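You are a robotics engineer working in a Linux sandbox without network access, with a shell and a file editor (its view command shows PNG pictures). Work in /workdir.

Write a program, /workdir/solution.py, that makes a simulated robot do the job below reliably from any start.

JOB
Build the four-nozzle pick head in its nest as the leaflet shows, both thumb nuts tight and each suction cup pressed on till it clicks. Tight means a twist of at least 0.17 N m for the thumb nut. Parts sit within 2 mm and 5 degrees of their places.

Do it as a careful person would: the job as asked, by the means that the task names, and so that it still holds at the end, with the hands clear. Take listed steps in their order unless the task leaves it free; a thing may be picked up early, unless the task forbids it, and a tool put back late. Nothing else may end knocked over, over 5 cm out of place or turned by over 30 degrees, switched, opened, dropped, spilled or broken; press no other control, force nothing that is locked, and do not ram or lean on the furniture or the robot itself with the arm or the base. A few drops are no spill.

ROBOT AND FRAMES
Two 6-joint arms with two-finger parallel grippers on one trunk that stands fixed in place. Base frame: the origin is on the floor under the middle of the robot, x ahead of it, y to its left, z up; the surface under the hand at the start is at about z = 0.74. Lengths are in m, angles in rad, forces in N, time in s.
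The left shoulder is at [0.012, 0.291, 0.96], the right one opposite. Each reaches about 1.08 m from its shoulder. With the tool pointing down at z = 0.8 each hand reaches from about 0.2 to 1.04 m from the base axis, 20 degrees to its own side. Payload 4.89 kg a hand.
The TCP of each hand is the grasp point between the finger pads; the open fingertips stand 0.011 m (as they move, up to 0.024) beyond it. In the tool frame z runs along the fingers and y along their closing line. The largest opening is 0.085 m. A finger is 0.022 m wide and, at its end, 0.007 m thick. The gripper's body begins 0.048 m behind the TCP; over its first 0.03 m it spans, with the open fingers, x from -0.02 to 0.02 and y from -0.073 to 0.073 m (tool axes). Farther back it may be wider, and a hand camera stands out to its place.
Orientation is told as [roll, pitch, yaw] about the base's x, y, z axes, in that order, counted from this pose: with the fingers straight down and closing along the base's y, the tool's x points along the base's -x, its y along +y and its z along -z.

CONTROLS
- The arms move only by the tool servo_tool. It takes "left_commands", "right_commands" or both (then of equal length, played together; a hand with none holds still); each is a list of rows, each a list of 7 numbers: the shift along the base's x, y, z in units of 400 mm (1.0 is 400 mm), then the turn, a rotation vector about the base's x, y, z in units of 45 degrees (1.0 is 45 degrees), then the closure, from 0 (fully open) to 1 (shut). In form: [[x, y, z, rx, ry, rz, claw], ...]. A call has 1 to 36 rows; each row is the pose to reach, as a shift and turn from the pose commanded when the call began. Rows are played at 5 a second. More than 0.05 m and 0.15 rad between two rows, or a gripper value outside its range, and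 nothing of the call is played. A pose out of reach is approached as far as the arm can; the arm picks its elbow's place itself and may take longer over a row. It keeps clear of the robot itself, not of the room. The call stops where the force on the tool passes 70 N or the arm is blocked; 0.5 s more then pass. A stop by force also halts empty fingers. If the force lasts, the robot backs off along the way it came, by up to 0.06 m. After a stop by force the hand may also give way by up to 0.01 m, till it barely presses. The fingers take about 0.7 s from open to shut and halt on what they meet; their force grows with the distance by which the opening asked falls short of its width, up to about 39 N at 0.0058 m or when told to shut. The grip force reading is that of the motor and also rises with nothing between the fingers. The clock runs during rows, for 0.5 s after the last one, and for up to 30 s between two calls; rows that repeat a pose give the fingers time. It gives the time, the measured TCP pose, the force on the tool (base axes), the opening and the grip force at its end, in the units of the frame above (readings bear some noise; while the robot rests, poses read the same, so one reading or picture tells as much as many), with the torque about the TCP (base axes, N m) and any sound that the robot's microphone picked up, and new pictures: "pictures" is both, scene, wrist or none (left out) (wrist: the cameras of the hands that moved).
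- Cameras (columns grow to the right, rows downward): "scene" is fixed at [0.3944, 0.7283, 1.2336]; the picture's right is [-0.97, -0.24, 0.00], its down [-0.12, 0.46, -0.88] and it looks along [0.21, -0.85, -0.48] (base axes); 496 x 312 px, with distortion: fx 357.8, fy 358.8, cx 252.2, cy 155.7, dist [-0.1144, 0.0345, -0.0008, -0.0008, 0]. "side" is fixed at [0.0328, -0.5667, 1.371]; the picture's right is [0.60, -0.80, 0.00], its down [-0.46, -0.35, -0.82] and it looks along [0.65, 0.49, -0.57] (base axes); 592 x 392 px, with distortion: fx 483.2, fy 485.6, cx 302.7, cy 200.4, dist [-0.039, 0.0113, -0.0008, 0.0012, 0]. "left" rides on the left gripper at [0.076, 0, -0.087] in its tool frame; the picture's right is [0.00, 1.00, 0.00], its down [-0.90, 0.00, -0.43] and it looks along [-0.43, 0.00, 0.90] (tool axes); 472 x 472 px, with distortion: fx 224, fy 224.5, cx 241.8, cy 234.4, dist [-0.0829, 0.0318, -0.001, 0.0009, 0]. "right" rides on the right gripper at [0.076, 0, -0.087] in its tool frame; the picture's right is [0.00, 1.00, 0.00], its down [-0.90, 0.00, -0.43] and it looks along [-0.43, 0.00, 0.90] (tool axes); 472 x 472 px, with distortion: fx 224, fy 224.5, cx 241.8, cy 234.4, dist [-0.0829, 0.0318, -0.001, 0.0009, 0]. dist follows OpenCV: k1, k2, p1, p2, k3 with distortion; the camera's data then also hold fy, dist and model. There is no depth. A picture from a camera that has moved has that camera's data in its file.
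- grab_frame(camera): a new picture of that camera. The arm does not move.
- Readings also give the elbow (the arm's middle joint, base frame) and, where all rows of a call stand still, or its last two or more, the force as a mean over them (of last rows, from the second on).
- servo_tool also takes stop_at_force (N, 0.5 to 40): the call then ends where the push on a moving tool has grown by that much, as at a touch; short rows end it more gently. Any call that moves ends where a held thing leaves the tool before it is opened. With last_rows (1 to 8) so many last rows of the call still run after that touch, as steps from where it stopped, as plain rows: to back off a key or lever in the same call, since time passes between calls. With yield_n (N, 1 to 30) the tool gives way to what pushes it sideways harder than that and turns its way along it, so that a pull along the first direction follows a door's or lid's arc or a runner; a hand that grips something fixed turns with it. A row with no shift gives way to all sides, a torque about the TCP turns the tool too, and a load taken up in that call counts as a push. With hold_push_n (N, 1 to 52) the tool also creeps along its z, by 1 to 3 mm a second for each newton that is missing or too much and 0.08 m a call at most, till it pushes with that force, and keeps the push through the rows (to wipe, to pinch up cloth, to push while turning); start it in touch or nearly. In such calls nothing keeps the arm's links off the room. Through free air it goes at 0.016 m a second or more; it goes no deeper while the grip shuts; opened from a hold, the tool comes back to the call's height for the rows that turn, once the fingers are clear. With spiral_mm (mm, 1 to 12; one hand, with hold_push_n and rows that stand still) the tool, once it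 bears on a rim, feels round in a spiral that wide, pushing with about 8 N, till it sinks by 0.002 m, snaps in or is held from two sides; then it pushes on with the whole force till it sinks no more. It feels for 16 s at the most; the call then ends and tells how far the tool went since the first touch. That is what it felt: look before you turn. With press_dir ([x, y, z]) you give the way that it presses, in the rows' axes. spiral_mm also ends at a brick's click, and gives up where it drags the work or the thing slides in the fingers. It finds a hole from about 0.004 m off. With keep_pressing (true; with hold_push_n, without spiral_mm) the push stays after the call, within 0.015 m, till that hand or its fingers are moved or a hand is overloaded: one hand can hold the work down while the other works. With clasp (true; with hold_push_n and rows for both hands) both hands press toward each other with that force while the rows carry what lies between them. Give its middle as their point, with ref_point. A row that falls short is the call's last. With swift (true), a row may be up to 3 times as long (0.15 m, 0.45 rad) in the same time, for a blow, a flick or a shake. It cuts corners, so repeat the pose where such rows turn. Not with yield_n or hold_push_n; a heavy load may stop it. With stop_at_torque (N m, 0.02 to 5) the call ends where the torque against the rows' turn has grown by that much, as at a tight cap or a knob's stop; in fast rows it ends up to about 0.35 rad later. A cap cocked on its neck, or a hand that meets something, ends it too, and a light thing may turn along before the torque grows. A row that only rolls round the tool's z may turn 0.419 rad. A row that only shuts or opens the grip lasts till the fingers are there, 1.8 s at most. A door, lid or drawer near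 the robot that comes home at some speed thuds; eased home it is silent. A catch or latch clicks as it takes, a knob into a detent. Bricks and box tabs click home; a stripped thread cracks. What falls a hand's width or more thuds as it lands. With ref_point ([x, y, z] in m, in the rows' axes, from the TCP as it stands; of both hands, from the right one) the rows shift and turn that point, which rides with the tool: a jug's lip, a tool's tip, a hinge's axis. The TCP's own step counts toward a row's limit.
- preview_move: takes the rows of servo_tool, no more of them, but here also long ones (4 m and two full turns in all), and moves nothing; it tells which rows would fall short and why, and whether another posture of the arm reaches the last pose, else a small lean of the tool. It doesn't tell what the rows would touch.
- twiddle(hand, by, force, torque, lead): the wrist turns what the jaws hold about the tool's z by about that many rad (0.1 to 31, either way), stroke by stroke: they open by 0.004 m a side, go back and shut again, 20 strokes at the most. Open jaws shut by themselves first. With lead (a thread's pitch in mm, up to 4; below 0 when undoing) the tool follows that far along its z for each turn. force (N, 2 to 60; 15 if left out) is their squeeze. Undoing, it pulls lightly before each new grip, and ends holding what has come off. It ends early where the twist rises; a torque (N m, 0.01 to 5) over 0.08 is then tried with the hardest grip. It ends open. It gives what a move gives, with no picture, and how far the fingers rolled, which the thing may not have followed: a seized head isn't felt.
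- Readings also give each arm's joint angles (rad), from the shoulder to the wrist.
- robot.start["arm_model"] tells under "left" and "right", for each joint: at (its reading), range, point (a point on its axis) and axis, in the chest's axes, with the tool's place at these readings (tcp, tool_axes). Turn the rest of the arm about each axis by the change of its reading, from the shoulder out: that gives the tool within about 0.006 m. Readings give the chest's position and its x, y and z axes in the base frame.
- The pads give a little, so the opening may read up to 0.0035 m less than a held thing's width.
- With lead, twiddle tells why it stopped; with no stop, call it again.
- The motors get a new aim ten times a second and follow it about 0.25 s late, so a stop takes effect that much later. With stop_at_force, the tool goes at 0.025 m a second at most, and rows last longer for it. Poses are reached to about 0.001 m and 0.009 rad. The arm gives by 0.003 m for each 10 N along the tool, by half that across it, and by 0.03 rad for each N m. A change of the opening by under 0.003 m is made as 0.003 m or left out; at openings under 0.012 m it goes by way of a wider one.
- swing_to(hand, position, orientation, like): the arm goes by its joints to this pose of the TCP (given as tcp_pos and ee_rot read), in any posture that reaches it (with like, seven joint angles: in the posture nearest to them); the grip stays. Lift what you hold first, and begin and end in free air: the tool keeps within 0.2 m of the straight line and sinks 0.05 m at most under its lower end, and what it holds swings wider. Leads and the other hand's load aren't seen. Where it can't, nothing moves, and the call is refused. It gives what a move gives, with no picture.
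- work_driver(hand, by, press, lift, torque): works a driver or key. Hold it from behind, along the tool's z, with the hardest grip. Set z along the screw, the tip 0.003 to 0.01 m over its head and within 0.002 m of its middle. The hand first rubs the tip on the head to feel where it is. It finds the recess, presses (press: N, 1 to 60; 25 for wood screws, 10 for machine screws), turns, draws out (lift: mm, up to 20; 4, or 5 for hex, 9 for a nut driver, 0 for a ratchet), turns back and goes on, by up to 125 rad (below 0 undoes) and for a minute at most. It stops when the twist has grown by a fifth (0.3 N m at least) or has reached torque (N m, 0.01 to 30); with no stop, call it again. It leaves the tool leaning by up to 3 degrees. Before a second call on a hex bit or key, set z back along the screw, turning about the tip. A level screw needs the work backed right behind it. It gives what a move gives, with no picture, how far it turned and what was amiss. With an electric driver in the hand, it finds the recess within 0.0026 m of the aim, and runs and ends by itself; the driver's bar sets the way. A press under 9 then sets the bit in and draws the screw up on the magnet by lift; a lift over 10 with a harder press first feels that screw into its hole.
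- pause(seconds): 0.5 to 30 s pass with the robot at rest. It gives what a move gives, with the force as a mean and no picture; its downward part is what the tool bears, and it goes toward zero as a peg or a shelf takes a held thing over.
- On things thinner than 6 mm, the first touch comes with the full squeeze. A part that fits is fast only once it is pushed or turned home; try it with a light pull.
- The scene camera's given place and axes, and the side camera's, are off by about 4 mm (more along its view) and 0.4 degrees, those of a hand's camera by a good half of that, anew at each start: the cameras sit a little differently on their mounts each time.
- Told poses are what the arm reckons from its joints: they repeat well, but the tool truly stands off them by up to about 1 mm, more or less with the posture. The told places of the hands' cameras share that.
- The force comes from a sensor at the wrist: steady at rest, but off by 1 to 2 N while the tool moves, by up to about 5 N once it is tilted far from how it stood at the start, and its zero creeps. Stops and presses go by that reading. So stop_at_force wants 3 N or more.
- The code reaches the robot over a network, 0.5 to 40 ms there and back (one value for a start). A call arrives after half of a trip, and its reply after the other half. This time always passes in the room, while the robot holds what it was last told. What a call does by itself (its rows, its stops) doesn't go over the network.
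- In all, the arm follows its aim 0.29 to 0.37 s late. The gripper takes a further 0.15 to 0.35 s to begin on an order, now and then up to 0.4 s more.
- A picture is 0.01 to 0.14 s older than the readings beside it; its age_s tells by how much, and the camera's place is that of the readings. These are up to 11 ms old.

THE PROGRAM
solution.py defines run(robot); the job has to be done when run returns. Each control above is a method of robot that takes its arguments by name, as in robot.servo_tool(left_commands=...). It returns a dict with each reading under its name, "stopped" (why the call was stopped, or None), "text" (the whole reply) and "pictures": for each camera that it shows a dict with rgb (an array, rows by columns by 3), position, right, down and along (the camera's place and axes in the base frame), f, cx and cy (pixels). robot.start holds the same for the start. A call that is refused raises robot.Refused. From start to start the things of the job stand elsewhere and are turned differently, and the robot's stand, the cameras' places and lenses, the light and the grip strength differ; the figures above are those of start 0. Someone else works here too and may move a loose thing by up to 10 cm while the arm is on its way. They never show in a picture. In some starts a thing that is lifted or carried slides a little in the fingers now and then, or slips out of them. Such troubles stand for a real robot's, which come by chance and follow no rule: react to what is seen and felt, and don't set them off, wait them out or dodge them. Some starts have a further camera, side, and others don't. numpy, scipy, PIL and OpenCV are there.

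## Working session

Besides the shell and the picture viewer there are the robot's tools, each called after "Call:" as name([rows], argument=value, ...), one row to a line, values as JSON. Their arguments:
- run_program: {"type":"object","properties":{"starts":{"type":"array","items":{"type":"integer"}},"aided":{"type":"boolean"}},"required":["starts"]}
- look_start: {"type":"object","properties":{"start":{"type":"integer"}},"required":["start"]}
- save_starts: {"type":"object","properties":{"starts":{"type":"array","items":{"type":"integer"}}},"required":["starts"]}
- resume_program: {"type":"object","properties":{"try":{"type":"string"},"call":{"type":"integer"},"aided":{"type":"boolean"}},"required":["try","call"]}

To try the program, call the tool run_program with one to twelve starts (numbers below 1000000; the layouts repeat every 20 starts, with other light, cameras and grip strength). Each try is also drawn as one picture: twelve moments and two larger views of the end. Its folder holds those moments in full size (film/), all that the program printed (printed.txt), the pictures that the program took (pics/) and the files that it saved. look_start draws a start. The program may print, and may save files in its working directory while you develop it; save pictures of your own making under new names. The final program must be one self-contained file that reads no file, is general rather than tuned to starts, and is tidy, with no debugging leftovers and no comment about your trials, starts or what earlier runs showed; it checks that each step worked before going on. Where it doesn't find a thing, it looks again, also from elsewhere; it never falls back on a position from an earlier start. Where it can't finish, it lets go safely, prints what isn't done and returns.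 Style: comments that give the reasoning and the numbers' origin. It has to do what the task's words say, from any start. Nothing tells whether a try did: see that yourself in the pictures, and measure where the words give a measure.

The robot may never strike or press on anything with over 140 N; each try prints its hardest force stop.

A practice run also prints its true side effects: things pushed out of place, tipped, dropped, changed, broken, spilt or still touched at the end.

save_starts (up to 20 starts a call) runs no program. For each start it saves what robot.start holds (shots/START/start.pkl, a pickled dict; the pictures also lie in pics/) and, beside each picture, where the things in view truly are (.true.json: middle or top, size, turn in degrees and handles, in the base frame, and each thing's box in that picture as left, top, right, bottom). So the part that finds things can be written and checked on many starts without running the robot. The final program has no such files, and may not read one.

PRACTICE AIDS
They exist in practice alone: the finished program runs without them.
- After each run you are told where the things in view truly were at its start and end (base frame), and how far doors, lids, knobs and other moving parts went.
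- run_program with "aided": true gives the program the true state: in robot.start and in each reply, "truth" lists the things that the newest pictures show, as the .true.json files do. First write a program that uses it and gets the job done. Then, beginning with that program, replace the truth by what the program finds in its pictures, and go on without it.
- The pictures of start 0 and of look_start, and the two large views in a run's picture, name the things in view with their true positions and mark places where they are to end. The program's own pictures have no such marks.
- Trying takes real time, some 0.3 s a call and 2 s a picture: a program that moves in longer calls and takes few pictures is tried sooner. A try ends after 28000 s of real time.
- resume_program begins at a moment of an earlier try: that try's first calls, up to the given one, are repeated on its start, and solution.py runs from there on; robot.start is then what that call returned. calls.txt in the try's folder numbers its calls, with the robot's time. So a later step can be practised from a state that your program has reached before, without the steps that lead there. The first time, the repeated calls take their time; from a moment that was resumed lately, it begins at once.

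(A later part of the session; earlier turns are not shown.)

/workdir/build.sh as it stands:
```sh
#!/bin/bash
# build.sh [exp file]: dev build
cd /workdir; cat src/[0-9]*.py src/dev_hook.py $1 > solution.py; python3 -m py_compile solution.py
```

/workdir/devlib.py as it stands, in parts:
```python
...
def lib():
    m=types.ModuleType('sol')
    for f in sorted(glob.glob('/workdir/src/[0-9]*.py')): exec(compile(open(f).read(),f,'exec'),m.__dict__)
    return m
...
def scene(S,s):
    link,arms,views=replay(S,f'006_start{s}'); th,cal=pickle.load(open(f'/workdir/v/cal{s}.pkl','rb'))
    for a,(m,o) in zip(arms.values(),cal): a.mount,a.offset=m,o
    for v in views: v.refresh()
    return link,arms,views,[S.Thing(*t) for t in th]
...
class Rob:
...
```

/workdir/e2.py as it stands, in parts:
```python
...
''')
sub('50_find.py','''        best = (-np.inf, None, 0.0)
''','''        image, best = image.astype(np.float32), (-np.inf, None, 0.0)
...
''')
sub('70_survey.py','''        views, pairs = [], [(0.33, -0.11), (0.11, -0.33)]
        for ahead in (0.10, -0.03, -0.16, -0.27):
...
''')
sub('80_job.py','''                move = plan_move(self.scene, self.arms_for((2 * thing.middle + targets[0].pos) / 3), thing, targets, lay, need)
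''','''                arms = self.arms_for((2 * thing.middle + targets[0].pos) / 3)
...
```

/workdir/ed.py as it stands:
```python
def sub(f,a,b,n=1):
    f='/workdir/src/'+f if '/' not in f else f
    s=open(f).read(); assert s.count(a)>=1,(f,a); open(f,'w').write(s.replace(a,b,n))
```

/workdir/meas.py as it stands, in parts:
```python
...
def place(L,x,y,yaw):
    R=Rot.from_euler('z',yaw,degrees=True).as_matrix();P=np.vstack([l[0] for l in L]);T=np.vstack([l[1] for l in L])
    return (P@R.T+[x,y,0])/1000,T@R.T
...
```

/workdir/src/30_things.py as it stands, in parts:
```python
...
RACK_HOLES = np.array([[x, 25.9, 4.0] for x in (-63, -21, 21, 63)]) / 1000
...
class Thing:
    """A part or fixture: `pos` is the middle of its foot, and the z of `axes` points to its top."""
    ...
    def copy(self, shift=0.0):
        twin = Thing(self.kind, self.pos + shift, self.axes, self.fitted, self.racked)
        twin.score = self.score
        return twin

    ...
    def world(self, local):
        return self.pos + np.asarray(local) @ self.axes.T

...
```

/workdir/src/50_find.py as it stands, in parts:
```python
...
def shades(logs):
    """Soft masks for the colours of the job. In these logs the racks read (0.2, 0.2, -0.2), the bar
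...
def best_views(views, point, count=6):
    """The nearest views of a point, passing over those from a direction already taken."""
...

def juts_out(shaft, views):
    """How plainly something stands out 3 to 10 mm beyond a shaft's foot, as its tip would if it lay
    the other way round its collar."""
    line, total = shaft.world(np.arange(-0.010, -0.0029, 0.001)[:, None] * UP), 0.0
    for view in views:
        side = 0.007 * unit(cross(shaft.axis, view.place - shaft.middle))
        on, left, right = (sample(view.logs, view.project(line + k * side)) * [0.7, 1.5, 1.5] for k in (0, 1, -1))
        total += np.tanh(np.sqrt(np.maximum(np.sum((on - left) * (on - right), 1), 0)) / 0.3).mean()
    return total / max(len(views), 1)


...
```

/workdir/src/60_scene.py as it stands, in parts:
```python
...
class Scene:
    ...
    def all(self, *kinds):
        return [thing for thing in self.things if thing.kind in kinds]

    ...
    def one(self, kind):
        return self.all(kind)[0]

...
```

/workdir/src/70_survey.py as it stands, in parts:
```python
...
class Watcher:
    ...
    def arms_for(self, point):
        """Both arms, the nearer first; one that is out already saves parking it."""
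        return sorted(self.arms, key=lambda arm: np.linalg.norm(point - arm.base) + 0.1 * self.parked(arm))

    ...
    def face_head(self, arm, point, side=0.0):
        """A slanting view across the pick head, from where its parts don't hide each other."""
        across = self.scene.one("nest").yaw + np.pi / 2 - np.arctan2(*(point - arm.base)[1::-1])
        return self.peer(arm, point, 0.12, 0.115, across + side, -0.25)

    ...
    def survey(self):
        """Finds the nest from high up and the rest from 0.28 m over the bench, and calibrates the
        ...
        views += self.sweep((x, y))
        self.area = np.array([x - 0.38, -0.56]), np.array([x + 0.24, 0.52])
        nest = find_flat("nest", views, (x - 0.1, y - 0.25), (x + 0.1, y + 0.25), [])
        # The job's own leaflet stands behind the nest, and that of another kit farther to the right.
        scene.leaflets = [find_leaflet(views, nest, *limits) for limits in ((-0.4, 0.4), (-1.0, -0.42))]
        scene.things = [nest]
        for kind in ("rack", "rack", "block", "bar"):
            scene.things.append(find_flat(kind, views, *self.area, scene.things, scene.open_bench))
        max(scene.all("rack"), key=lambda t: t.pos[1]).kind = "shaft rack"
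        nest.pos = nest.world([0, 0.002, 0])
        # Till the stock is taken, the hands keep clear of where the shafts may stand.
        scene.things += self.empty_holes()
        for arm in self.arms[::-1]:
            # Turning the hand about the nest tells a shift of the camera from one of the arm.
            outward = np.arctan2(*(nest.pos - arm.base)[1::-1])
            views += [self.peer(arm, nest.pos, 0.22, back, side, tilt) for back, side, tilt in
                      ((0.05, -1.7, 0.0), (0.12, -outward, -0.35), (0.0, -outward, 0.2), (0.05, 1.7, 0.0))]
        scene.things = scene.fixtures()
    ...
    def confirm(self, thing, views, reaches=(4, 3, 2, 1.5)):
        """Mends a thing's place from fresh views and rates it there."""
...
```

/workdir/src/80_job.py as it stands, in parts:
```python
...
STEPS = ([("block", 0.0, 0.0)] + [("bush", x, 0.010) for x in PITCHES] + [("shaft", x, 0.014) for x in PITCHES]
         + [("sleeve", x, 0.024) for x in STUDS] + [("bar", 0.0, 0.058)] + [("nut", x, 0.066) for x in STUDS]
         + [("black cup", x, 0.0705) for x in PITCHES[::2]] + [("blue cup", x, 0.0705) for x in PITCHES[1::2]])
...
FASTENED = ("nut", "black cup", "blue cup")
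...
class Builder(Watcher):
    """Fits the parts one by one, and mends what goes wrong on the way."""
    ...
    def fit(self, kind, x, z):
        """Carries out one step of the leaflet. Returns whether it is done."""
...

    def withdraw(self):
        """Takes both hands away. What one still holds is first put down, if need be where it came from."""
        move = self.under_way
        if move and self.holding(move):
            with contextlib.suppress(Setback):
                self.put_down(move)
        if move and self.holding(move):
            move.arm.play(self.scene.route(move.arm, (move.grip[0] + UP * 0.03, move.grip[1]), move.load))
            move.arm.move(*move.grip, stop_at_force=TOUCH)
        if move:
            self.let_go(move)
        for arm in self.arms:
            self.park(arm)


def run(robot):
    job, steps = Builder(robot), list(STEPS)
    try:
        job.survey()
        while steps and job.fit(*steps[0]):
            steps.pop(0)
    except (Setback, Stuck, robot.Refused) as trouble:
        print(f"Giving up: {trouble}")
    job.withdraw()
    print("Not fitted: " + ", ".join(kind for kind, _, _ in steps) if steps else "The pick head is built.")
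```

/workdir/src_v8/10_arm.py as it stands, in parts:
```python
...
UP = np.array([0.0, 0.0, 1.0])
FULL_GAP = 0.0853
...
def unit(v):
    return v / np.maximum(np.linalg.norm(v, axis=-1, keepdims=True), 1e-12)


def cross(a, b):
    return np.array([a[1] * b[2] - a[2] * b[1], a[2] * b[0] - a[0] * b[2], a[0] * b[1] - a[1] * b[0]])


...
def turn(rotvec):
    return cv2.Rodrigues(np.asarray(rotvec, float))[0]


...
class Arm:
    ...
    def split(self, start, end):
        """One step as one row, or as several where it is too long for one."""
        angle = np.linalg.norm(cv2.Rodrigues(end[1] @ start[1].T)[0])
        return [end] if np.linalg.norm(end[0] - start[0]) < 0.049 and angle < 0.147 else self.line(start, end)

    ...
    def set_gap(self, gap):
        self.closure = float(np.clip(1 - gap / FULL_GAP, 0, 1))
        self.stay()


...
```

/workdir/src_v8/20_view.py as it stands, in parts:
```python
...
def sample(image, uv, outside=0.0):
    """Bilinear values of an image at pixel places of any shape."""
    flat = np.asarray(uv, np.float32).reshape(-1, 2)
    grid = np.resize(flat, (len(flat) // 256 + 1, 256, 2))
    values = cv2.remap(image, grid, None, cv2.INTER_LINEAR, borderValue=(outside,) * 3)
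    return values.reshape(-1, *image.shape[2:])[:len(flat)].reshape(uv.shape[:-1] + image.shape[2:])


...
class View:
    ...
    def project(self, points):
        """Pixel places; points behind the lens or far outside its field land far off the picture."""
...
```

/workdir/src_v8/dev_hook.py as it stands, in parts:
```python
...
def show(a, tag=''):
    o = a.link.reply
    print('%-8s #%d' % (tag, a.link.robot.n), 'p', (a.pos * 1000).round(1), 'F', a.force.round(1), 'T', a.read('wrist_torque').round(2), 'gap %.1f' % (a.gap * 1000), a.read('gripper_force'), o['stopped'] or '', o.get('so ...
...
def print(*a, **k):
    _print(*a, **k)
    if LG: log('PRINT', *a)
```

```bash
cd /workdir && cat > t63.py <<'E'
from devlib import *
import sys,time
S=lib(); S.log=lambda *a:None
class Stop(Exception): pass
real=S.find_flat
def cues(rack,views):
    out=[]
    for h in rack.world(S.RACK_HOLES):
        line=h+S.UP*np.arange(0.022,0.056,0.003)[:,None]
        for v in S.best_views(views,h,6):
            lg=S.sample(v.logs,v.project(line)); sh=S.shades(lg)
            side=0.011*S.unit(S.cross(S.UP,v.place-h))
            on,l,r=(S.sample(v.logs,v.project(line+k*side))*[0.7,1.5,1.5] for k in (0,1,-1))
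            out.append([(sh[S.STEEL]*(1-sh[S.PALE])).mean(), np.tanh(np.sqrt(np.maximum(np.sum((on-l)*(on-r),1),0))/0.3).mean()])
    return np.mean(out,0)
runs=[r.split('/')[-2] for r in sorted(glob.glob('runs/0[12]*/log.pkl'))][int(sys.argv[1])::2]
seen=set()
for run in runs:
    if run[4:] in seen: continue
    seen.add(run[4:])
    got=[]
    def ff(kind,views,*a,**k):
        got.append(views); return real(kind,views,*a,**k)
    S.find_flat=ff
    try: job=S.Builder(Rob(run))
    except Exception as e: continue
    def eh(): raise Stop
    job.empty_holes=eh
    try: job.survey()
    except Stop: pass
    except Exception as e: continue
    views=got[-1]; out=[]
    for r in (job.scene.one('shaft rack'),job.scene.one('rack')):
        for half in (0,np.pi):
            out.append(cues(S.Thing('shaft rack',r.pos,S.turn(S.UP*half)@r.axes),views))
    out=np.array(out).T
    print(run,*['%s %.2f'%(np.round(o,2),o[0]-max(o[1:])) for o in out],flush=True)
E
(timeout 560 python3 t63.py 0 > v/t62a.txt 2>&1 & timeout 560 python3 t63.py 1 > v/t62b.txt 2>&1; wait); cat v/t62a.txt v/t62b.txt | awk 'NR%3==0'; cat v/t62a.txt v/t62b.txt | wc -l; cat v/t62a.txt v/t62b.txt | python3 -c "
import sys,re
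a=[[float(x) for x in re.findall(r'\] (-?[\d.]+)',l)] for l in sys.stdin]
import numpy as np; a=np.array(a); print(a.min(0),a.mean(0),a.std(0))"
```

```text
014_start1017 [0.38 0.19 0.18 0.24] 0.13 [0.62 0.12 0.08 0.06] 0.50
014_start33 [0.29 0.11 0.22 0.14] 0.07 [0.64 0.14 0.07 0.04] 0.49
015_start52 [0.39 0.16 0.23 0.1 ] 0.16 [0.64 0.17 0.08 0.07] 0.47
016_start104 [0.37 0.07 0.19 0.09] 0.18 [0.68 0.16 0.05 0.02] 0.51
016_start1113 [0.26 0.1  0.23 0.14] 0.04 [0.65 0.12 0.06 0.03] 0.53
019_start2005 [0.35 0.1  0.31 0.37] -0.02 [0.55 0.17 0.05 0.1 ] 0.37
020_start1115 [0.37 0.16 0.22 0.25] 0.13 [0.55 0.11 0.09 0.15] 0.41
022_start3001 [0.35 0.16 0.26 0.11] 0.10 [0.62 0.11 0.16 0.11] 0.46
023_start1104 [0.38 0.07 0.18 0.16] 0.20 [0.68 0.14 0.1  0.05] 0.53
024_start2023 [0.4  0.29 0.22 0.15] 0.11 [0.63 0.17 0.09 0.05] 0.46
027_start1143 [0.44 0.25 0.21 0.14] 0.19 [0.65 0.19 0.09 0.05] 0.46
028_start4001 [0.37 0.15 0.25 0.1 ] 0.12 [0.62 0.12 0.15 0.14] 0.47
028_start4038 [0.31 0.05 0.32 0.15] -0.01 [0.59 0.12 0.09 0.1 ] 0.47
013_start15 [0.44 0.15 0.21 0.19] 0.23 [0.58 0.16 0.1  0.17] 0.41
014_start1018 [0.32 0.05 0.31 0.17] 0.01 [0.62 0.14 0.09 0.12] 0.49
014_start35 [0.38 0.31 0.2  0.25] 0.07 [0.63 0.1  0.08 0.1 ] 0.53
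015_start56 [0.36 0.08 0.26 0.24] 0.11 [0.59 0.1  0.06 0.06] 0.49
016_start105 [0.33 0.14 0.31 0.36] -0.03 [0.57 0.17 0.05 0.1 ] 0.40
016_start1116 [0.32 0.05 0.27 0.16] 0.05 [0.53 0.15 0.07 0.06] 0.38
019_start2014 [0.3  0.24 0.2  0.12] 0.06 [0.57 0.13 0.07 0.05] 0.45
020_start2008 [0.38 0.17 0.23 0.1 ] 0.14 [0.63 0.12 0.07 0.06] 0.51
022_start3012 [0.4  0.23 0.27 0.12] 0.13 [0.64 0.11 0.05 0.03] 0.54
023_start3007 [0.42 0.19 0.2  0.13] 0.22 [0.6  0.09 0.13 0.05] 0.47
024_start3029 [0.28 0.14 0.21 0.1 ] 0.07 [0.6  0.08 0.12 0.05] 0.48
027_start2040 [0.36 0.07 0.26 0.21] 0.10 [0.58 0.22 0.07 0.05] 0.36
028_start4006 [0.37 0.15 0.31 0.19] 0.06 [0.67 0.31 0.11 0.09] 0.36
028_start4046 [0.38 0.15 0.45 0.2 ] -0.07 [0.68 0.29 0.11 0.06] 0.39
82
[-0.17  0.28] [0.10609756 0.4554878 ] [0.09782708 0.05887466]
```

```bash
cd /workdir && cp -r src src_v9 && cat > e3.py <<'E'
from ed import sub
sub('50_find.py','''def juts_out(shaft, views):
    """How plainly something stands out 3 to 10 mm beyond a shaft's foot, as its tip would if it lay
    the other way round its collar."""
    line, total = shaft.world(np.arange(-0.010, -0.0029, 0.001)[:, None] * UP), 0.0
    for view in views:
        side = 0.007 * unit(cross(shaft.axis, view.place - shaft.middle))
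        on, left, right = (sample(view.logs, view.project(line + k * side)) * [0.7, 1.5, 1.5] for k in (0, 1, -1))
        total += np.tanh(np.sqrt(np.maximum(np.sum((on - left) * (on - right), 1), 0)) / 0.3).mean()
    return total / max(len(views), 1)
''','''def stands_out(shaft, heights, aside, views):
    """How plainly a shaft's axis at these heights differs from what lies on both sides of it, from 0 to 1."""
    line, total = shaft.world(heights[:, None] * UP), 0.0
    for view in views:
        side = aside * unit(cross(shaft.axis, view.place - shaft.middle))
        on, left, right = (sample(view.logs, view.project(line + k * side)) * [0.7, 1.5, 1.5] for k in (0, 1, -1))
        total += np.tanh(np.sqrt(np.maximum(np.sum((on - left) * (on - right), 1), 0)) / 0.3).mean()
    return total / max(len(views), 1)


def juts_out(shaft, views):
    """How plainly something shows 3 to 10 mm beyond a shaft's foot, as its tip would if it lay the
    other way round its collar."""
    return stands_out(shaft, np.arange(-0.010, -0.0029, 0.001), 0.007, views)


def mark_shaft_rack(racks, views):
    """The racks look alike, and alike from both ends. The shafts, from collar to tip, tell which one
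    is theirs and on which side its holes are."""
    def filled(rack, axes):
        shafts = [Thing("shaft", rack.pos + axes @ hole) for hole in RACK_HOLES]
        return sum(stands_out(t, np.arange(0.022, 0.056, 0.003), 0.011, best_views(views, t.pos)) for t in shafts)
    rack, axes = max(((rack, turn(UP * half) @ rack.axes) for rack in racks for half in (0, np.pi)),
                     key=lambda way: filled(*way))
    rack.kind, rack.axes = "shaft rack", axes
''')
sub('70_survey.py','''        max(scene.all("rack"), key=lambda t: t.pos[1]).kind = "shaft rack"
''','''        mark_shaft_rack(scene.all("rack"), views)
''')
sub('80_job.py','''    def withdraw(self):''','''    def review(self):
        """A last look at the finished head from two sides. Returns the nuts and cups that it doesn't show."""
        middle = self.scene.one("bar").middle
        arm = self.arms_for(middle)[0]
        arm.set_gap(FULL_GAP)
        views = [self.face_head(arm, middle, side) for side in (-0.3, 0.3)]
        log('review', *['%s %.2f' % (t.kind, self.confirm(t.copy(), views)) for t in self.scene.things if t.fitted])
        return [t.kind for t in self.scene.all(*FASTENED) if t.fitted and self.confirm(t.copy(), views) < 0.3]

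    def withdraw(self):''')
sub('80_job.py','''    job, steps = Builder(robot), list(STEPS)
    try:
        job.survey()
        while steps and job.fit(*steps[0]):
            steps.pop(0)
    except (Setback, Stuck, robot.Refused) as trouble:
        print(f"Giving up: {trouble}")
    job.withdraw()
    print("Not fitted: " + ", ".join(kind for kind, _, _ in steps) if steps else "The pick head is built.")''','''    job, steps = Builder(robot), list(STEPS)
    try:
        job.survey()
        while steps and job.fit(*steps[0]):
            steps.pop(0)
        for kind in () if steps else job.review():
            print(f"A {kind} was fitted, but the last look doesn't show it in its place.")
    except (Setback, Stuck, robot.Refused) as trouble:
        print(f"Giving up: {trouble}")
    job.withdraw()
    print("Not fitted: " + ", ".join(kind for kind, _, _ in steps) if steps else "The pick head is built.")''')
E
python3 e3.py && timeout 500 python3 t15.py 028_start4006 027_start2040; cat src/65_plan.py src/10_arm.py
```

```text
028_start4006 58s 262MB [604.7 -59.9] 21 nes0.67 sha0.85 rac0.99 blo0.93 bar0.94 sha0.70 sha0.70 sha0.70 nut0.58
027_start2040 28s 263MB [604.6 -60.6] 21 nes0.60 rac0.95 sha0.89 blo0.94 bar0.83 sha0.69 sha0.70 bus~0.69 bus~0.68


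# ---------------------------------------------------------------- choosing a grip

# In mm: the height on a part that the pads have to cover, the height that they have to stay above
# while it is fitted, its width there, and how far it goes from meeting its counterpart to its seat.
GRIPS = {kind: np.array(row) / 1000 for kind, row in {
    "block": (18, 9, 34, 6), "bush": (22, 17.5, 16, 14), "shaft": (53, 45, 8, 22), "sleeve": (26, 18, 14, 50),
    "bar": (6, 1.5, 26, 22), "nut": (11, 4, 24.5, 8), "black cup": (20, 6, 20, 9.5), "blue cup": (20, 6, 16, 9.5),
}.items()}
YAWS = np.arange(-12, 12) * np.pi / 12
PAD = 0.011                 # half a finger's width
MAX_TILT = np.radians(57)   # beyond this the hand's body comes down on the bench


class Move:
    """One pick and place. The arm takes `thing` with the tool at `grip`, holds it as `load` (its pose
    in the tool frame), and leaves it as `target` with the tool turned to `axes`, leaning by `tilt`."""

    def __init__(self, arm, thing, grip, load, width, opening, tilt):
        self.arm, self.thing, self.grip, self.load = arm, thing, grip, load
        self.width, self.opening, self.tilt = width, opening, tilt
        self.target = self.axes = None
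        self.put_downs = 0

    release = property(lambda self: (self.target.pos - self.axes @ self.load.pos, self.axes))


def way_out(axes):
    """The steepest way up for open fingers that doesn't brush what is between them."""
    return unit(UP - axes[:, 1] * axes[2, 1])


def flat_holds(thing):
    """The ways to take the block or the bar, reckoned as if it lay level across; see holds."""
    cover, above, width, _ = GRIPS[thing.kind]
    slope = -np.arcsin(thing.axes[2, 0])
    lengthwise = turn(UP * thing.yaw) @ turn([0.0, slope, 0.0])
    axes = lengthwise @ turn([thing.on_side * np.copysign(np.pi / 2, thing.axes[2, 1]), 0.0, 0.0])
    part = Thing(thing.kind, thing.middle - axes[:, 2] * HEIGHT[thing.kind] / 2, axes)
    high, deepest = cover - HEIGHT[thing.kind] / 2, cover - above
    if thing.on_side:
        high, deepest, width = width / 2 - 0.004, 0.005, HEIGHT[thing.kind]
    # A grip off the middle lets the block's weight turn it in the fingers; the bar is light.
    shifts = (0, 0.012, -0.012) if thing.kind == "block" else (0, 0.026, -0.026, 0.05, -0.05, 0.075, -0.075)
    return [(part, thing.yaw + half, sign * slope, part.middle + lengthwise @ [x, 0, high], deepest, width)
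            for x in shifts for half, sign in ((0, 1), (np.pi, -1))]


def holds(thing, lay):
    """The ways to take a round part with a level closing line, as rows: the part (a sleeve either way
    round), the tool's yaw, the turn about the closing line that stands it up or lays it down, the
    point that the pads cover, how far the fingertips may pass that point, and the width."""
    cover, above, width, _ = GRIPS[thing.kind]
    rows = []
    for part in (thing, thing.flipped())[:1 + (thing.kind == "sleeve" and thing.lying)]:
        lean = np.arccos(np.clip(part.axis[2], -1, 1))
        # A part on its head is taken by what is then its upper end.
        points = [(part.world(UP * (cover if lean < 2.0 or thing.kind == "shaft" else 0.0045)), width)]
        if lay and thing.kind == "shaft":
            points += [(part.world(UP * COLLAR), 0.015), (part.world(UP * 0.008), width)]
        rows += [(part, yaw + half, sign * (lean - lay * np.pi / 2), point, cover - above, across)
                 for point, across in points for yaw in ([part.course] if part.lying else YAWS)
                 for half, sign in ((0, 1), (np.pi, -1)) if sign > 0 or not part.upright]
    if lay and abs(thing.axis[2]) < 0.25:
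        # End to end, for a part that lies in a pocket or against something.
        rows += [(thing, yaw, 0.0, thing.middle + UP * 0.003 + aside * heading(yaw), 0.009, HEIGHT[thing.kind])
                 for yaw in thing.course + np.array([0.5, -0.5]) * np.pi for aside in (0, 0.006, -0.006)]
    return rows


def pad_place(limits, deepest):
    """Where the middle of the fingertips should be, along the tool's x and z, from the point to be
    covered, and how far that point then is from the pad's edges. Each limit is a tilt of the tool
    and how far below the point the pads may reach at that tilt."""
    x = np.linspace(-0.008, 0.008, 33)
    z = np.min([(below - x * np.sin(-tilt) - PAD * abs(np.sin(tilt))) / np.cos(tilt) for tilt, below in limits], 0)
    z = np.minimum(z, deepest)
    inside = np.minimum(z, PAD - np.abs(x))
    best = np.argmax(np.minimum(inside, 0.005) + 0.1 * z - 0.05 * np.abs(x))
    return np.array([x[best], 0.0, z[best]]), inside[best]


def placed(load, axes, target):
    """Where a load ends when it is left at a target with the tool turned to `axes`."""
    thing = Thing(load.kind, target.pos, axes @ load.axes, target.fitted)
    return thing if thing.upright else thing.over(target.pos)


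def find_release(scene, move, yaw, targets, need):
    """Sets the move's target and last pose to the first that leaves the hand `need` of room. At the
    pick head the fingers close across the block if they can, as its parts stand close together."""
    load = move.load
    for target in targets:
        solids = scene.solids(target.pos, 0.3, [move.thing])
        across = sorted([target.yaw, target.yaw + np.pi], key=lambda y: abs(wrap(y - yaw)))
        others = sorted(YAWS[::2], key=lambda y: abs(wrap(y - yaw)))
        if load.round and not target.fitted:
            across = [yaw]
        for turned in across + others * (load.round and not (target.fitted and target.kind == "nut")):
            move.axes = tool_axes(turned, move.tilt)
            if move.thing.on_side:
                # It is rolled 13 degrees past its balance, so that it tips onto its foot when let go.
                roll = np.arctan(HEIGHT[load.kind] / WIDTH[load.kind]) + 0.23
                move.axes = turn(unit(swing_onto(move.axes @ load.axis, UP)) * roll) @ move.axes
            move.target = placed(load, move.axes, target)
            if scene.room(move.arm, move.release, move.opening, solids) < need:
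                continue
            # A round part is only laid down where, and so turned that, it can be stood up next.
            if move.target.upright or not load.round or plan_move(scene, [move.arm], move.target, [target], need=0.004):
                return True
    return False


def plan_move(scene, arms, thing, targets, lay=False, need=0.0012):
    """The plainest move of a thing to one of the targets that leaves `need` of room round the
    fingers, or None. It ends upright, or lying with `lay`. The first arm is preferred."""
    above, goal, level = GRIPS[thing.kind][1], targets[0], thing.foothold()[2]
    options = []
    for part, yaw, over, point, deepest, width in holds(thing, lay) if thing.round else flat_holds(thing):
        left_at = placed(Thing(part.kind, part.pos, tool_axes(yaw, over).T @ part.axes), tool_axes(yaw), goal)
        below = left_at.world(part.local(point))[2] - goal.pos[2] - (above if goal.fitted else 0.0015)
        off_middle = np.hypot(*part.local(point)[:2])
        for tilt in over / 2 + np.radians([0, 8, -8, 16, -16, 26, -26, 45, -45]):
            # A nut has to be held square for the wrist to screw it on.
            askew = off_middle > 0.06 or (goal.kind == "nut" and abs(tilt) + abs(over) > 0.01)
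            if max(abs(tilt), abs(tilt - over)) > MAX_TILT or (goal.fitted and askew):
                continue
            for lift in (0.0015, 0.0045, 0.0072):
                tip, inside = pad_place([(tilt, point[2] - level - lift), (tilt - over, below)], deepest)
                if inside > 0.0022:
                    turned = abs(wrap(yaw - goal.yaw, np.pi)) if goal.fitted else abs(wrap(yaw))
                    # Best is a deep grip at the middle, with the lean shared between taking and leaving.
                    cost = (3 * abs(tilt - over / 2) + 30 * lift - 400 * min(inside, 0.004)
                            + 0.2 * turned + 20 * off_middle)
                    options += [(cost + 0.4 * k + 0.05 * abs(wrap(yaw - np.arctan2(*-arm.aim_axes[1::-1, 0]))),
                                 arm, part, yaw, tilt, over, point, tip, width) for k, arm in enumerate(arms)]
    solids, tried, dead_ends = scene.solids(thing.middle, 0.3, [thing]), set(), set()
    for _, arm, part, yaw, tilt, over, point, tip, width in sorted(options, key=lambda option: option[0]):
        axes = tool_axes(yaw, tilt)
        pos = point + axes @ (tip - UP * tip_reach(width))
        load = Thing(part.kind, (part.pos - pos) @ axes, axes.T @ part.axes)
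        held = (arm.side, *np.round(load.pos, 4), round(tilt - over, 2))
        if held in dead_ends or (held, yaw) in tried:
            continue
        tried.add((held, yaw))
        if not thing.round:
            pos, axes = carried((pos, axes), part, thing)
        for opening in (width + 0.010, width + 0.006):
            if scene.room(arm, (pos, axes), opening, solids) >= need:
                move = Move(arm, thing, (pos, axes), load, width, opening, tilt - over)
                if find_release(scene, move, yaw, targets, min(need, 0.002)):
                    return move
                dead_ends.add(held)
                break
    return None


def carried(pose, old, new):
    """A tool pose that keeps its place on a thing as that goes from `old` to `new`."""
    return new.world(old.local(pose[0])), new.axes @ old.axes.T @ pose[1]


def plan_shove(scene, arms, thing):
    """For a thing that no grip has room at: an arm, and the first and last pose for its shut fingers
    to push the thing to where it lies more freely. Other small parts may be pushed along."""
    every = scene.solids(thing.middle, 0.4, [thing])
    fixed = scene.solids(thing.middle, 0.4, [thing] + [t for t in scene.loose(*ROUND) if not t.racked])
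    body, options = thing.corners() + UP * 0.0025, []
    for course in YAWS + (thing.course if thing.round else thing.yaw):
        for length in (0.02, 0.045, 0.09):
            path = body + heading(course) * np.linspace(0.005, length, 8)[:, None, None]
            if distance_to(fixed, path).min() > -0.0005 and scene.before_leaflets(path).min() > 0.03:
                room = np.minimum(distance_to(every, path[-1]), 0.025).mean()
                options.append((room - 0.05 * length, course, length))
    for _, course, length in sorted(options, reverse=True):
        way, across = heading(course), heading(course + np.pi / 2)
        for aside, arm, yaw in itertools.product((0, 0.006, -0.006), arms, course + np.arange(4) * np.pi / 2):
            track = body[np.abs((body - thing.middle) @ across - aside) < PAD] - thing.middle
            behind = np.min(track @ way) - PAD - 0.004
            start = thing.middle + across * aside + way * behind + UP * (tip_reach(0) - 0.002)
            poses = [(start + way * k * (length + 0.004), tool_axes(yaw)) for k in (0, 0.5, 1)]
            if all(scene.room(arm, pose, 0.0, solids) > 0.0005 for pose, solids in zip(poses, (every, fixed, fixed))):
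                return arm, poses[0], poses[-1]
    return None


def free_places(scene, arms, thing):
    """A few roomy places for a part on the open bench before the nest, which both arms reach."""
    nest = scene.one("nest").pos
    xs, ys = np.arange(0.40, nest[0] + 0.1, 0.015), nest[1] + np.arange(-0.25, 0.25, 0.015)
    grid = np.stack(np.meshgrid(xs, ys, [BENCH]), -1).reshape(-1, 3)
    solids = scene.solids(nest, 1.0, [thing])
    places = []
    for axes in [np.eye(3)] if thing.round else [turn(UP * yaw) for yaw in (0, -np.pi / 2, -np.pi / 4, np.pi / 4)]:
        body = Thing(thing.kind, np.zeros(3), axes).corners()[::5] * [1.08, 1, 0]
        clear = np.minimum(distance_to(solids, grid[:, None] + body).min(1), scene.before_leaflets(grid) - 0.1)
        far = np.max([np.linalg.norm((grid - arm.base)[:, :2], axis=1) for arm in arms], 0)
        # Room counts up to 60 mm; beyond 0.72 m from a shoulder the hand can't take every slant.
        merit = (np.minimum(clear, 0.06) - 0.06 * np.linalg.norm(grid - thing.middle, axis=1)
                 - np.maximum(far - 0.72, 0) / 4)
        for _ in range(4):
            best = merit.argmax()
            if clear[best] > 0.012:
                places.append((merit[best], Thing(thing.kind, grid[best], axes)))
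            merit = np.where(np.linalg.norm(grid - grid[best], axis=1) < 0.05, -1, merit)
    return [place for _, place in sorted(places, key=lambda row: -row[0])]
# ---------------------------------------------------------------- arm and gripper

TOOL_DOWN = np.diag([-1.0, 1.0, -1.0])      # the tool's axes at zero roll, pitch and yaw
UP = np.array([0.0, 0.0, 1.0])
FULL_GAP = 0.0853

# Link lengths, from robot.start["arm_model"] turned back to zero readings.
SIDE_OFFSET, UPPER_ARM, FOREARM, WRIST_LINK, HAND_LENGTH = 0.134, 0.425, 0.392, 0.100, 0.242


class Setback(Exception):
    """A step did not work out; whoever catches this looks again and tries anew."""


class Stuck(Exception):
    """Trying anew would do harm."""


def unit(v):
    return v / np.maximum(np.linalg.norm(v, axis=-1, keepdims=True), 1e-12)


def cross(a, b):
    return np.array([a[1] * b[2] - a[2] * b[1], a[2] * b[0] - a[0] * b[2], a[0] * b[1] - a[1] * b[0]])


def wrap(angle, period=2 * np.pi):
    return (angle + period / 2) % period - period / 2


def turn(rotvec):
    return cv2.Rodrigues(np.asarray(rotvec, float))[0]


def heading(angle):
    return np.array([np.cos(angle), np.sin(angle), 0.0])


def swing_onto(a, b):
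    """The shortest turn, as a rotation vector, that takes direction a to direction b."""
    normal = cross(a, b)
    return unit(normal) * np.arctan2(np.linalg.norm(normal), a @ b)


def tool_axes(yaw, tilt=0.0):
    """The tool turned by yaw and leaning about its closing line; tilt > 0 lifts the camera."""
    return turn(UP * yaw) @ turn([0.0, tilt, 0.0]) @ TOOL_DOWN


def tip_reach(gap):
    """How far the fingertips stand beyond the TCP: they swing on 57.5 mm parallel links,
    from 11 mm when open to 24 mm when shut."""
    return np.sqrt(0.0575 ** 2 - (gap / 2 - 0.0057) ** 2) - 0.0333


def hand_boxes(gap):
    """The hand's outline as boxes (x from, x to, y from, y to, z from, z to) in the tool frame:
    pads, their backing, knuckles and links, then body, flange, connector box and camera."""
    half, tip = gap / 2, tip_reach(gap)
    finger = [(-0.011, 0.011, half, half + 0.008, tip - 0.038, tip),
              (-0.008, 0.008, half + 0.008, half + 0.013, tip - 0.038, tip - 0.006),
              (-0.014, 0.014, half, half + 0.022, tip - 0.050, tip - 0.038),
              (-0.020, 0.020, half / 2, half + 0.033, tip - 0.075, tip - 0.044),
              (-0.020, 0.020, 0.0, 0.055 + half / 2, -0.095, -0.048)]
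    mirrored = [(a, b, -d, -c, e, f) for a, b, c, d, e, f in finger]
    return np.array(finger + mirrored + [(-0.038, 0.038, -0.038, 0.038, -0.200, -0.100),
                                         (-0.056, -0.030, -0.018, 0.018, -0.125, -0.082),
                                         (0.062, 0.100, -0.016, 0.016, -0.120, -0.084)])


class Link:
    """The connection to the robot; it keeps the newest readings for both arms."""

    def __init__(self, robot):
        self.robot, self.reply = robot, robot.start

    def call(self, control, **arguments):
        reply = getattr(self.robot, control)(**arguments)
        if "clock" in reply:
            self.reply = reply
        return reply

    def heard(self, *sounds):
        """Whether the microphone picked up one of these sounds in the last call."""
        return any(sound in line for line in re.findall(r"heard: (.*)", self.reply["text"]) for sound in sounds)


class Arm:
    """One arm. Its poses are in the work frame: the told pose plus `offset`, which the
    calibration finds so that both arms agree on where the bench and the nest are."""

    def __init__(self, link, side):
        start = link.robot.start
        self.link, self.side = link, side
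        self.sign = 1.0 if side == "left" else -1.0
        self.base = np.add(start["chest position"], start["arm_model"][side]["point"][0])
        self.offset = np.zeros(3)
        self.mount = np.zeros(6)            # the camera's turn and shift from its told place
        self.camera_bias = []               # told camera place less the one the told TCP implies
        self.take_over()

    def read(self, name):
        return np.array(self.link.reply[f"{self.side}_{name}"], float)

    pos = property(lambda self: self.read("tcp_pos") + self.offset)
    axes = property(lambda self: Rotation.from_euler("xyz", self.read("ee_rot")).as_matrix() @ TOOL_DOWN)
    gap = property(lambda self: float(self.read("finger_gap")))
    force = property(lambda self: self.read("contact_force"))
    aim = property(lambda self: (self.told_aim + self.offset, self.aim_axes))

    def posture(self, pos, axes):
        """Elbow-up inverse kinematics: spare reach, the last joint's angle, the elbow, the first
        wrist joint, the wrist's centre and the direction of the parallel joint axes."""
        wrist = pos - HAND_LENGTH * axes[:, 2]
        w = wrist - self.base
        swing = np.arctan2(w[1], w[0]) + np.arcsin(self.sign * SIDE_OFFSET / max(np.hypot(w[0], w[1]), 0.14))
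        out, across = heading(swing), heading(swing + np.pi / 2)
        link = unit(cross(axes[:, 2], across))
        w = w - WRIST_LINK * link
        far, high = w @ out, w[2]
        span = np.hypot(far, high)
        bend = np.arccos(np.clip((span ** 2 - UPPER_ARM ** 2 - FOREARM ** 2) / (2 * UPPER_ARM * FOREARM), -1, 1))
        lean = np.arctan2(far, high) - np.arctan2(FOREARM * np.sin(bend), UPPER_ARM + FOREARM * np.cos(bend))
        elbow = self.base + UPPER_ARM * (np.sin(lean) * out + np.cos(lean) * UP)
        roll = np.arctan2(cross(axes[:, 0], link) @ axes[:, 2], -link @ axes[:, 0])
        spare = min(UPPER_ARM + FOREARM - span, span - 0.2)
        return spare, roll, elbow, self.base + far * out + high * UP, wrist, across

    def reaches(self, pos, axes, spare=0.004):
        """The last joint ends at 3.05 rad; 2.85 leaves room for corrections."""
        left, roll = self.posture(pos, axes)[:2]
        return left > spare and abs(roll) < 2.85

    # Rows count from the commanded pose, which is not told. The joints stick and slip by about
    # 0.5 mm round it, so it is reckoned from the rows sent, and readings only mend it on average.

    def take_over(self):
        """Goes on from how hand and fingers stand, after a control that moved them by itself."""
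        self.closure = float(np.clip(1 - self.gap / FULL_GAP, 0, 1))
        self.lose_track()

    def lose_track(self, turned=True):
        self.told_aim, self.sightings = self.read("tcp_pos"), 0
        if turned:
            self.aim_axes = self.axes

    def arrived(self, pose, free):
        self.told_aim, self.aim_axes = pose[0] - self.offset, pose[1]
        if free:
            miss = self.read("tcp_pos") - self.told_aim
            twist = Rotation.from_matrix(self.axes @ self.aim_axes.T).as_rotvec()
            if np.linalg.norm(miss) > 0.0025 or np.linalg.norm(twist) > 0.02:
                self.sightings = 0
            self.sightings += 1
            share = max(1 / self.sightings, 0.15)
            self.told_aim = self.told_aim + share * miss
            self.aim_axes = turn(twist * (share if np.linalg.norm(twist) > 0.012 else 0.1)) @ self.aim_axes

    def line(self, start, end, speed=1.0, count=None):
        """Poses along an eased straight line. The wrist rolls the way that stays inside its range."""
        swing = swing_onto(start[1][:, 2], end[1][:, 2])
        spin = Rotation.from_matrix((turn(swing) @ start[1]).T @ end[1]).as_rotvec()[2]
        spin += 2 * np.pi * np.round((self.posture(*end)[1] - self.posture(*start)[1] - spin) / (2 * np.pi))
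        # The easing peaks at 1.25 times the mean step; rows may be 0.05 m and 0.15 rad apart.
        need = max(np.linalg.norm(end[0] - start[0]) / 0.038, np.hypot(np.linalg.norm(swing), spin) / 0.115)
        count = count or max(1, int(np.ceil(need / speed)))
        s = np.arange(1, count + 1) / count
        s = s - 0.25 * np.sin(2 * np.pi * s) / (2 * np.pi)
        return [(start[0] + k * (end[0] - start[0]), turn(k * swing) @ start[1] @ turn(UP * k * spin)) for k in s]

    def split(self, start, end):
        """One step as one row, or as several where it is too long for one."""
        angle = np.linalg.norm(cv2.Rodrigues(end[1] @ start[1].T)[0])
        return [end] if np.linalg.norm(end[0] - start[0]) < 0.049 and angle < 0.147 else self.line(start, end)

    def rows(self, poses):
        pos, axes = self.aim
        return {f"{self.side}_commands": [
            [*map(float, (p - pos) / 0.4),
             *map(float, Rotation.from_matrix(a @ axes.T).as_rotvec() / (np.pi / 4)), self.closure]
            for p, a in poses]}

    def play(self, poses, free=True, **options):
        """Plays poses, 20 rows a call so that none turns by half a turn. Returns why it stopped.
        `free` says that the move ends in free air."""
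        poses = [pose for a, b in zip([self.aim] + poses, poses) for pose in self.split(a, b)]
        for i in range(0, len(poses), 20):
            part = poses[i:i + 20]
            turning = not np.allclose(part[-1][1], self.aim_axes, atol=0.01)
            stopped = self.link.call("servo_tool", **self.rows(part), **options)["stopped"]
            if stopped or "hold_push_n" in options:
                self.lose_track(turning)
                return stopped
            self.arrived(part[-1], free)
        return None

    def move(self, pos=None, axes=None, speed=1.0, **options):
        end = (self.aim[0] if pos is None else np.asarray(pos, float), self.aim_axes if axes is None else axes)
        return self.play(self.line(self.aim, end, speed), **options)

    def shift(self, by, speed=1.0, **options):
        return self.move(self.aim[0] + by, None, speed, **options)

    def stay(self, rows=1, **options):
        return self.play([self.aim] * rows, free=False, **options)

    def set_gap(self, gap):
        self.closure = float(np.clip(1 - gap / FULL_GAP, 0, 1))
        self.stay()


def move_both(arms, ends):
    """Both hands at once, for the survey."""
    count = max(len(arm.line(arm.aim, end)) for arm, end in zip(arms, ends))
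    lines = [arm.line(arm.aim, end, count=count) for arm, end in zip(arms, ends)]
    for i in range(0, count, 20):
        rows = {}
        for arm, line in zip(arms, lines):
            rows.update(arm.rows(line[i:i + 20]))
        stopped = arms[0].link.call("servo_tool", **rows)["stopped"]
        for arm, line in zip(arms, lines):
            arm.lose_track() if stopped else arm.arrived(line[i:i + 20][-1], True)
        if stopped:
            return
```

```bash
cd /workdir && ./build.sh main_dev.py
```

```text
(no output)
```

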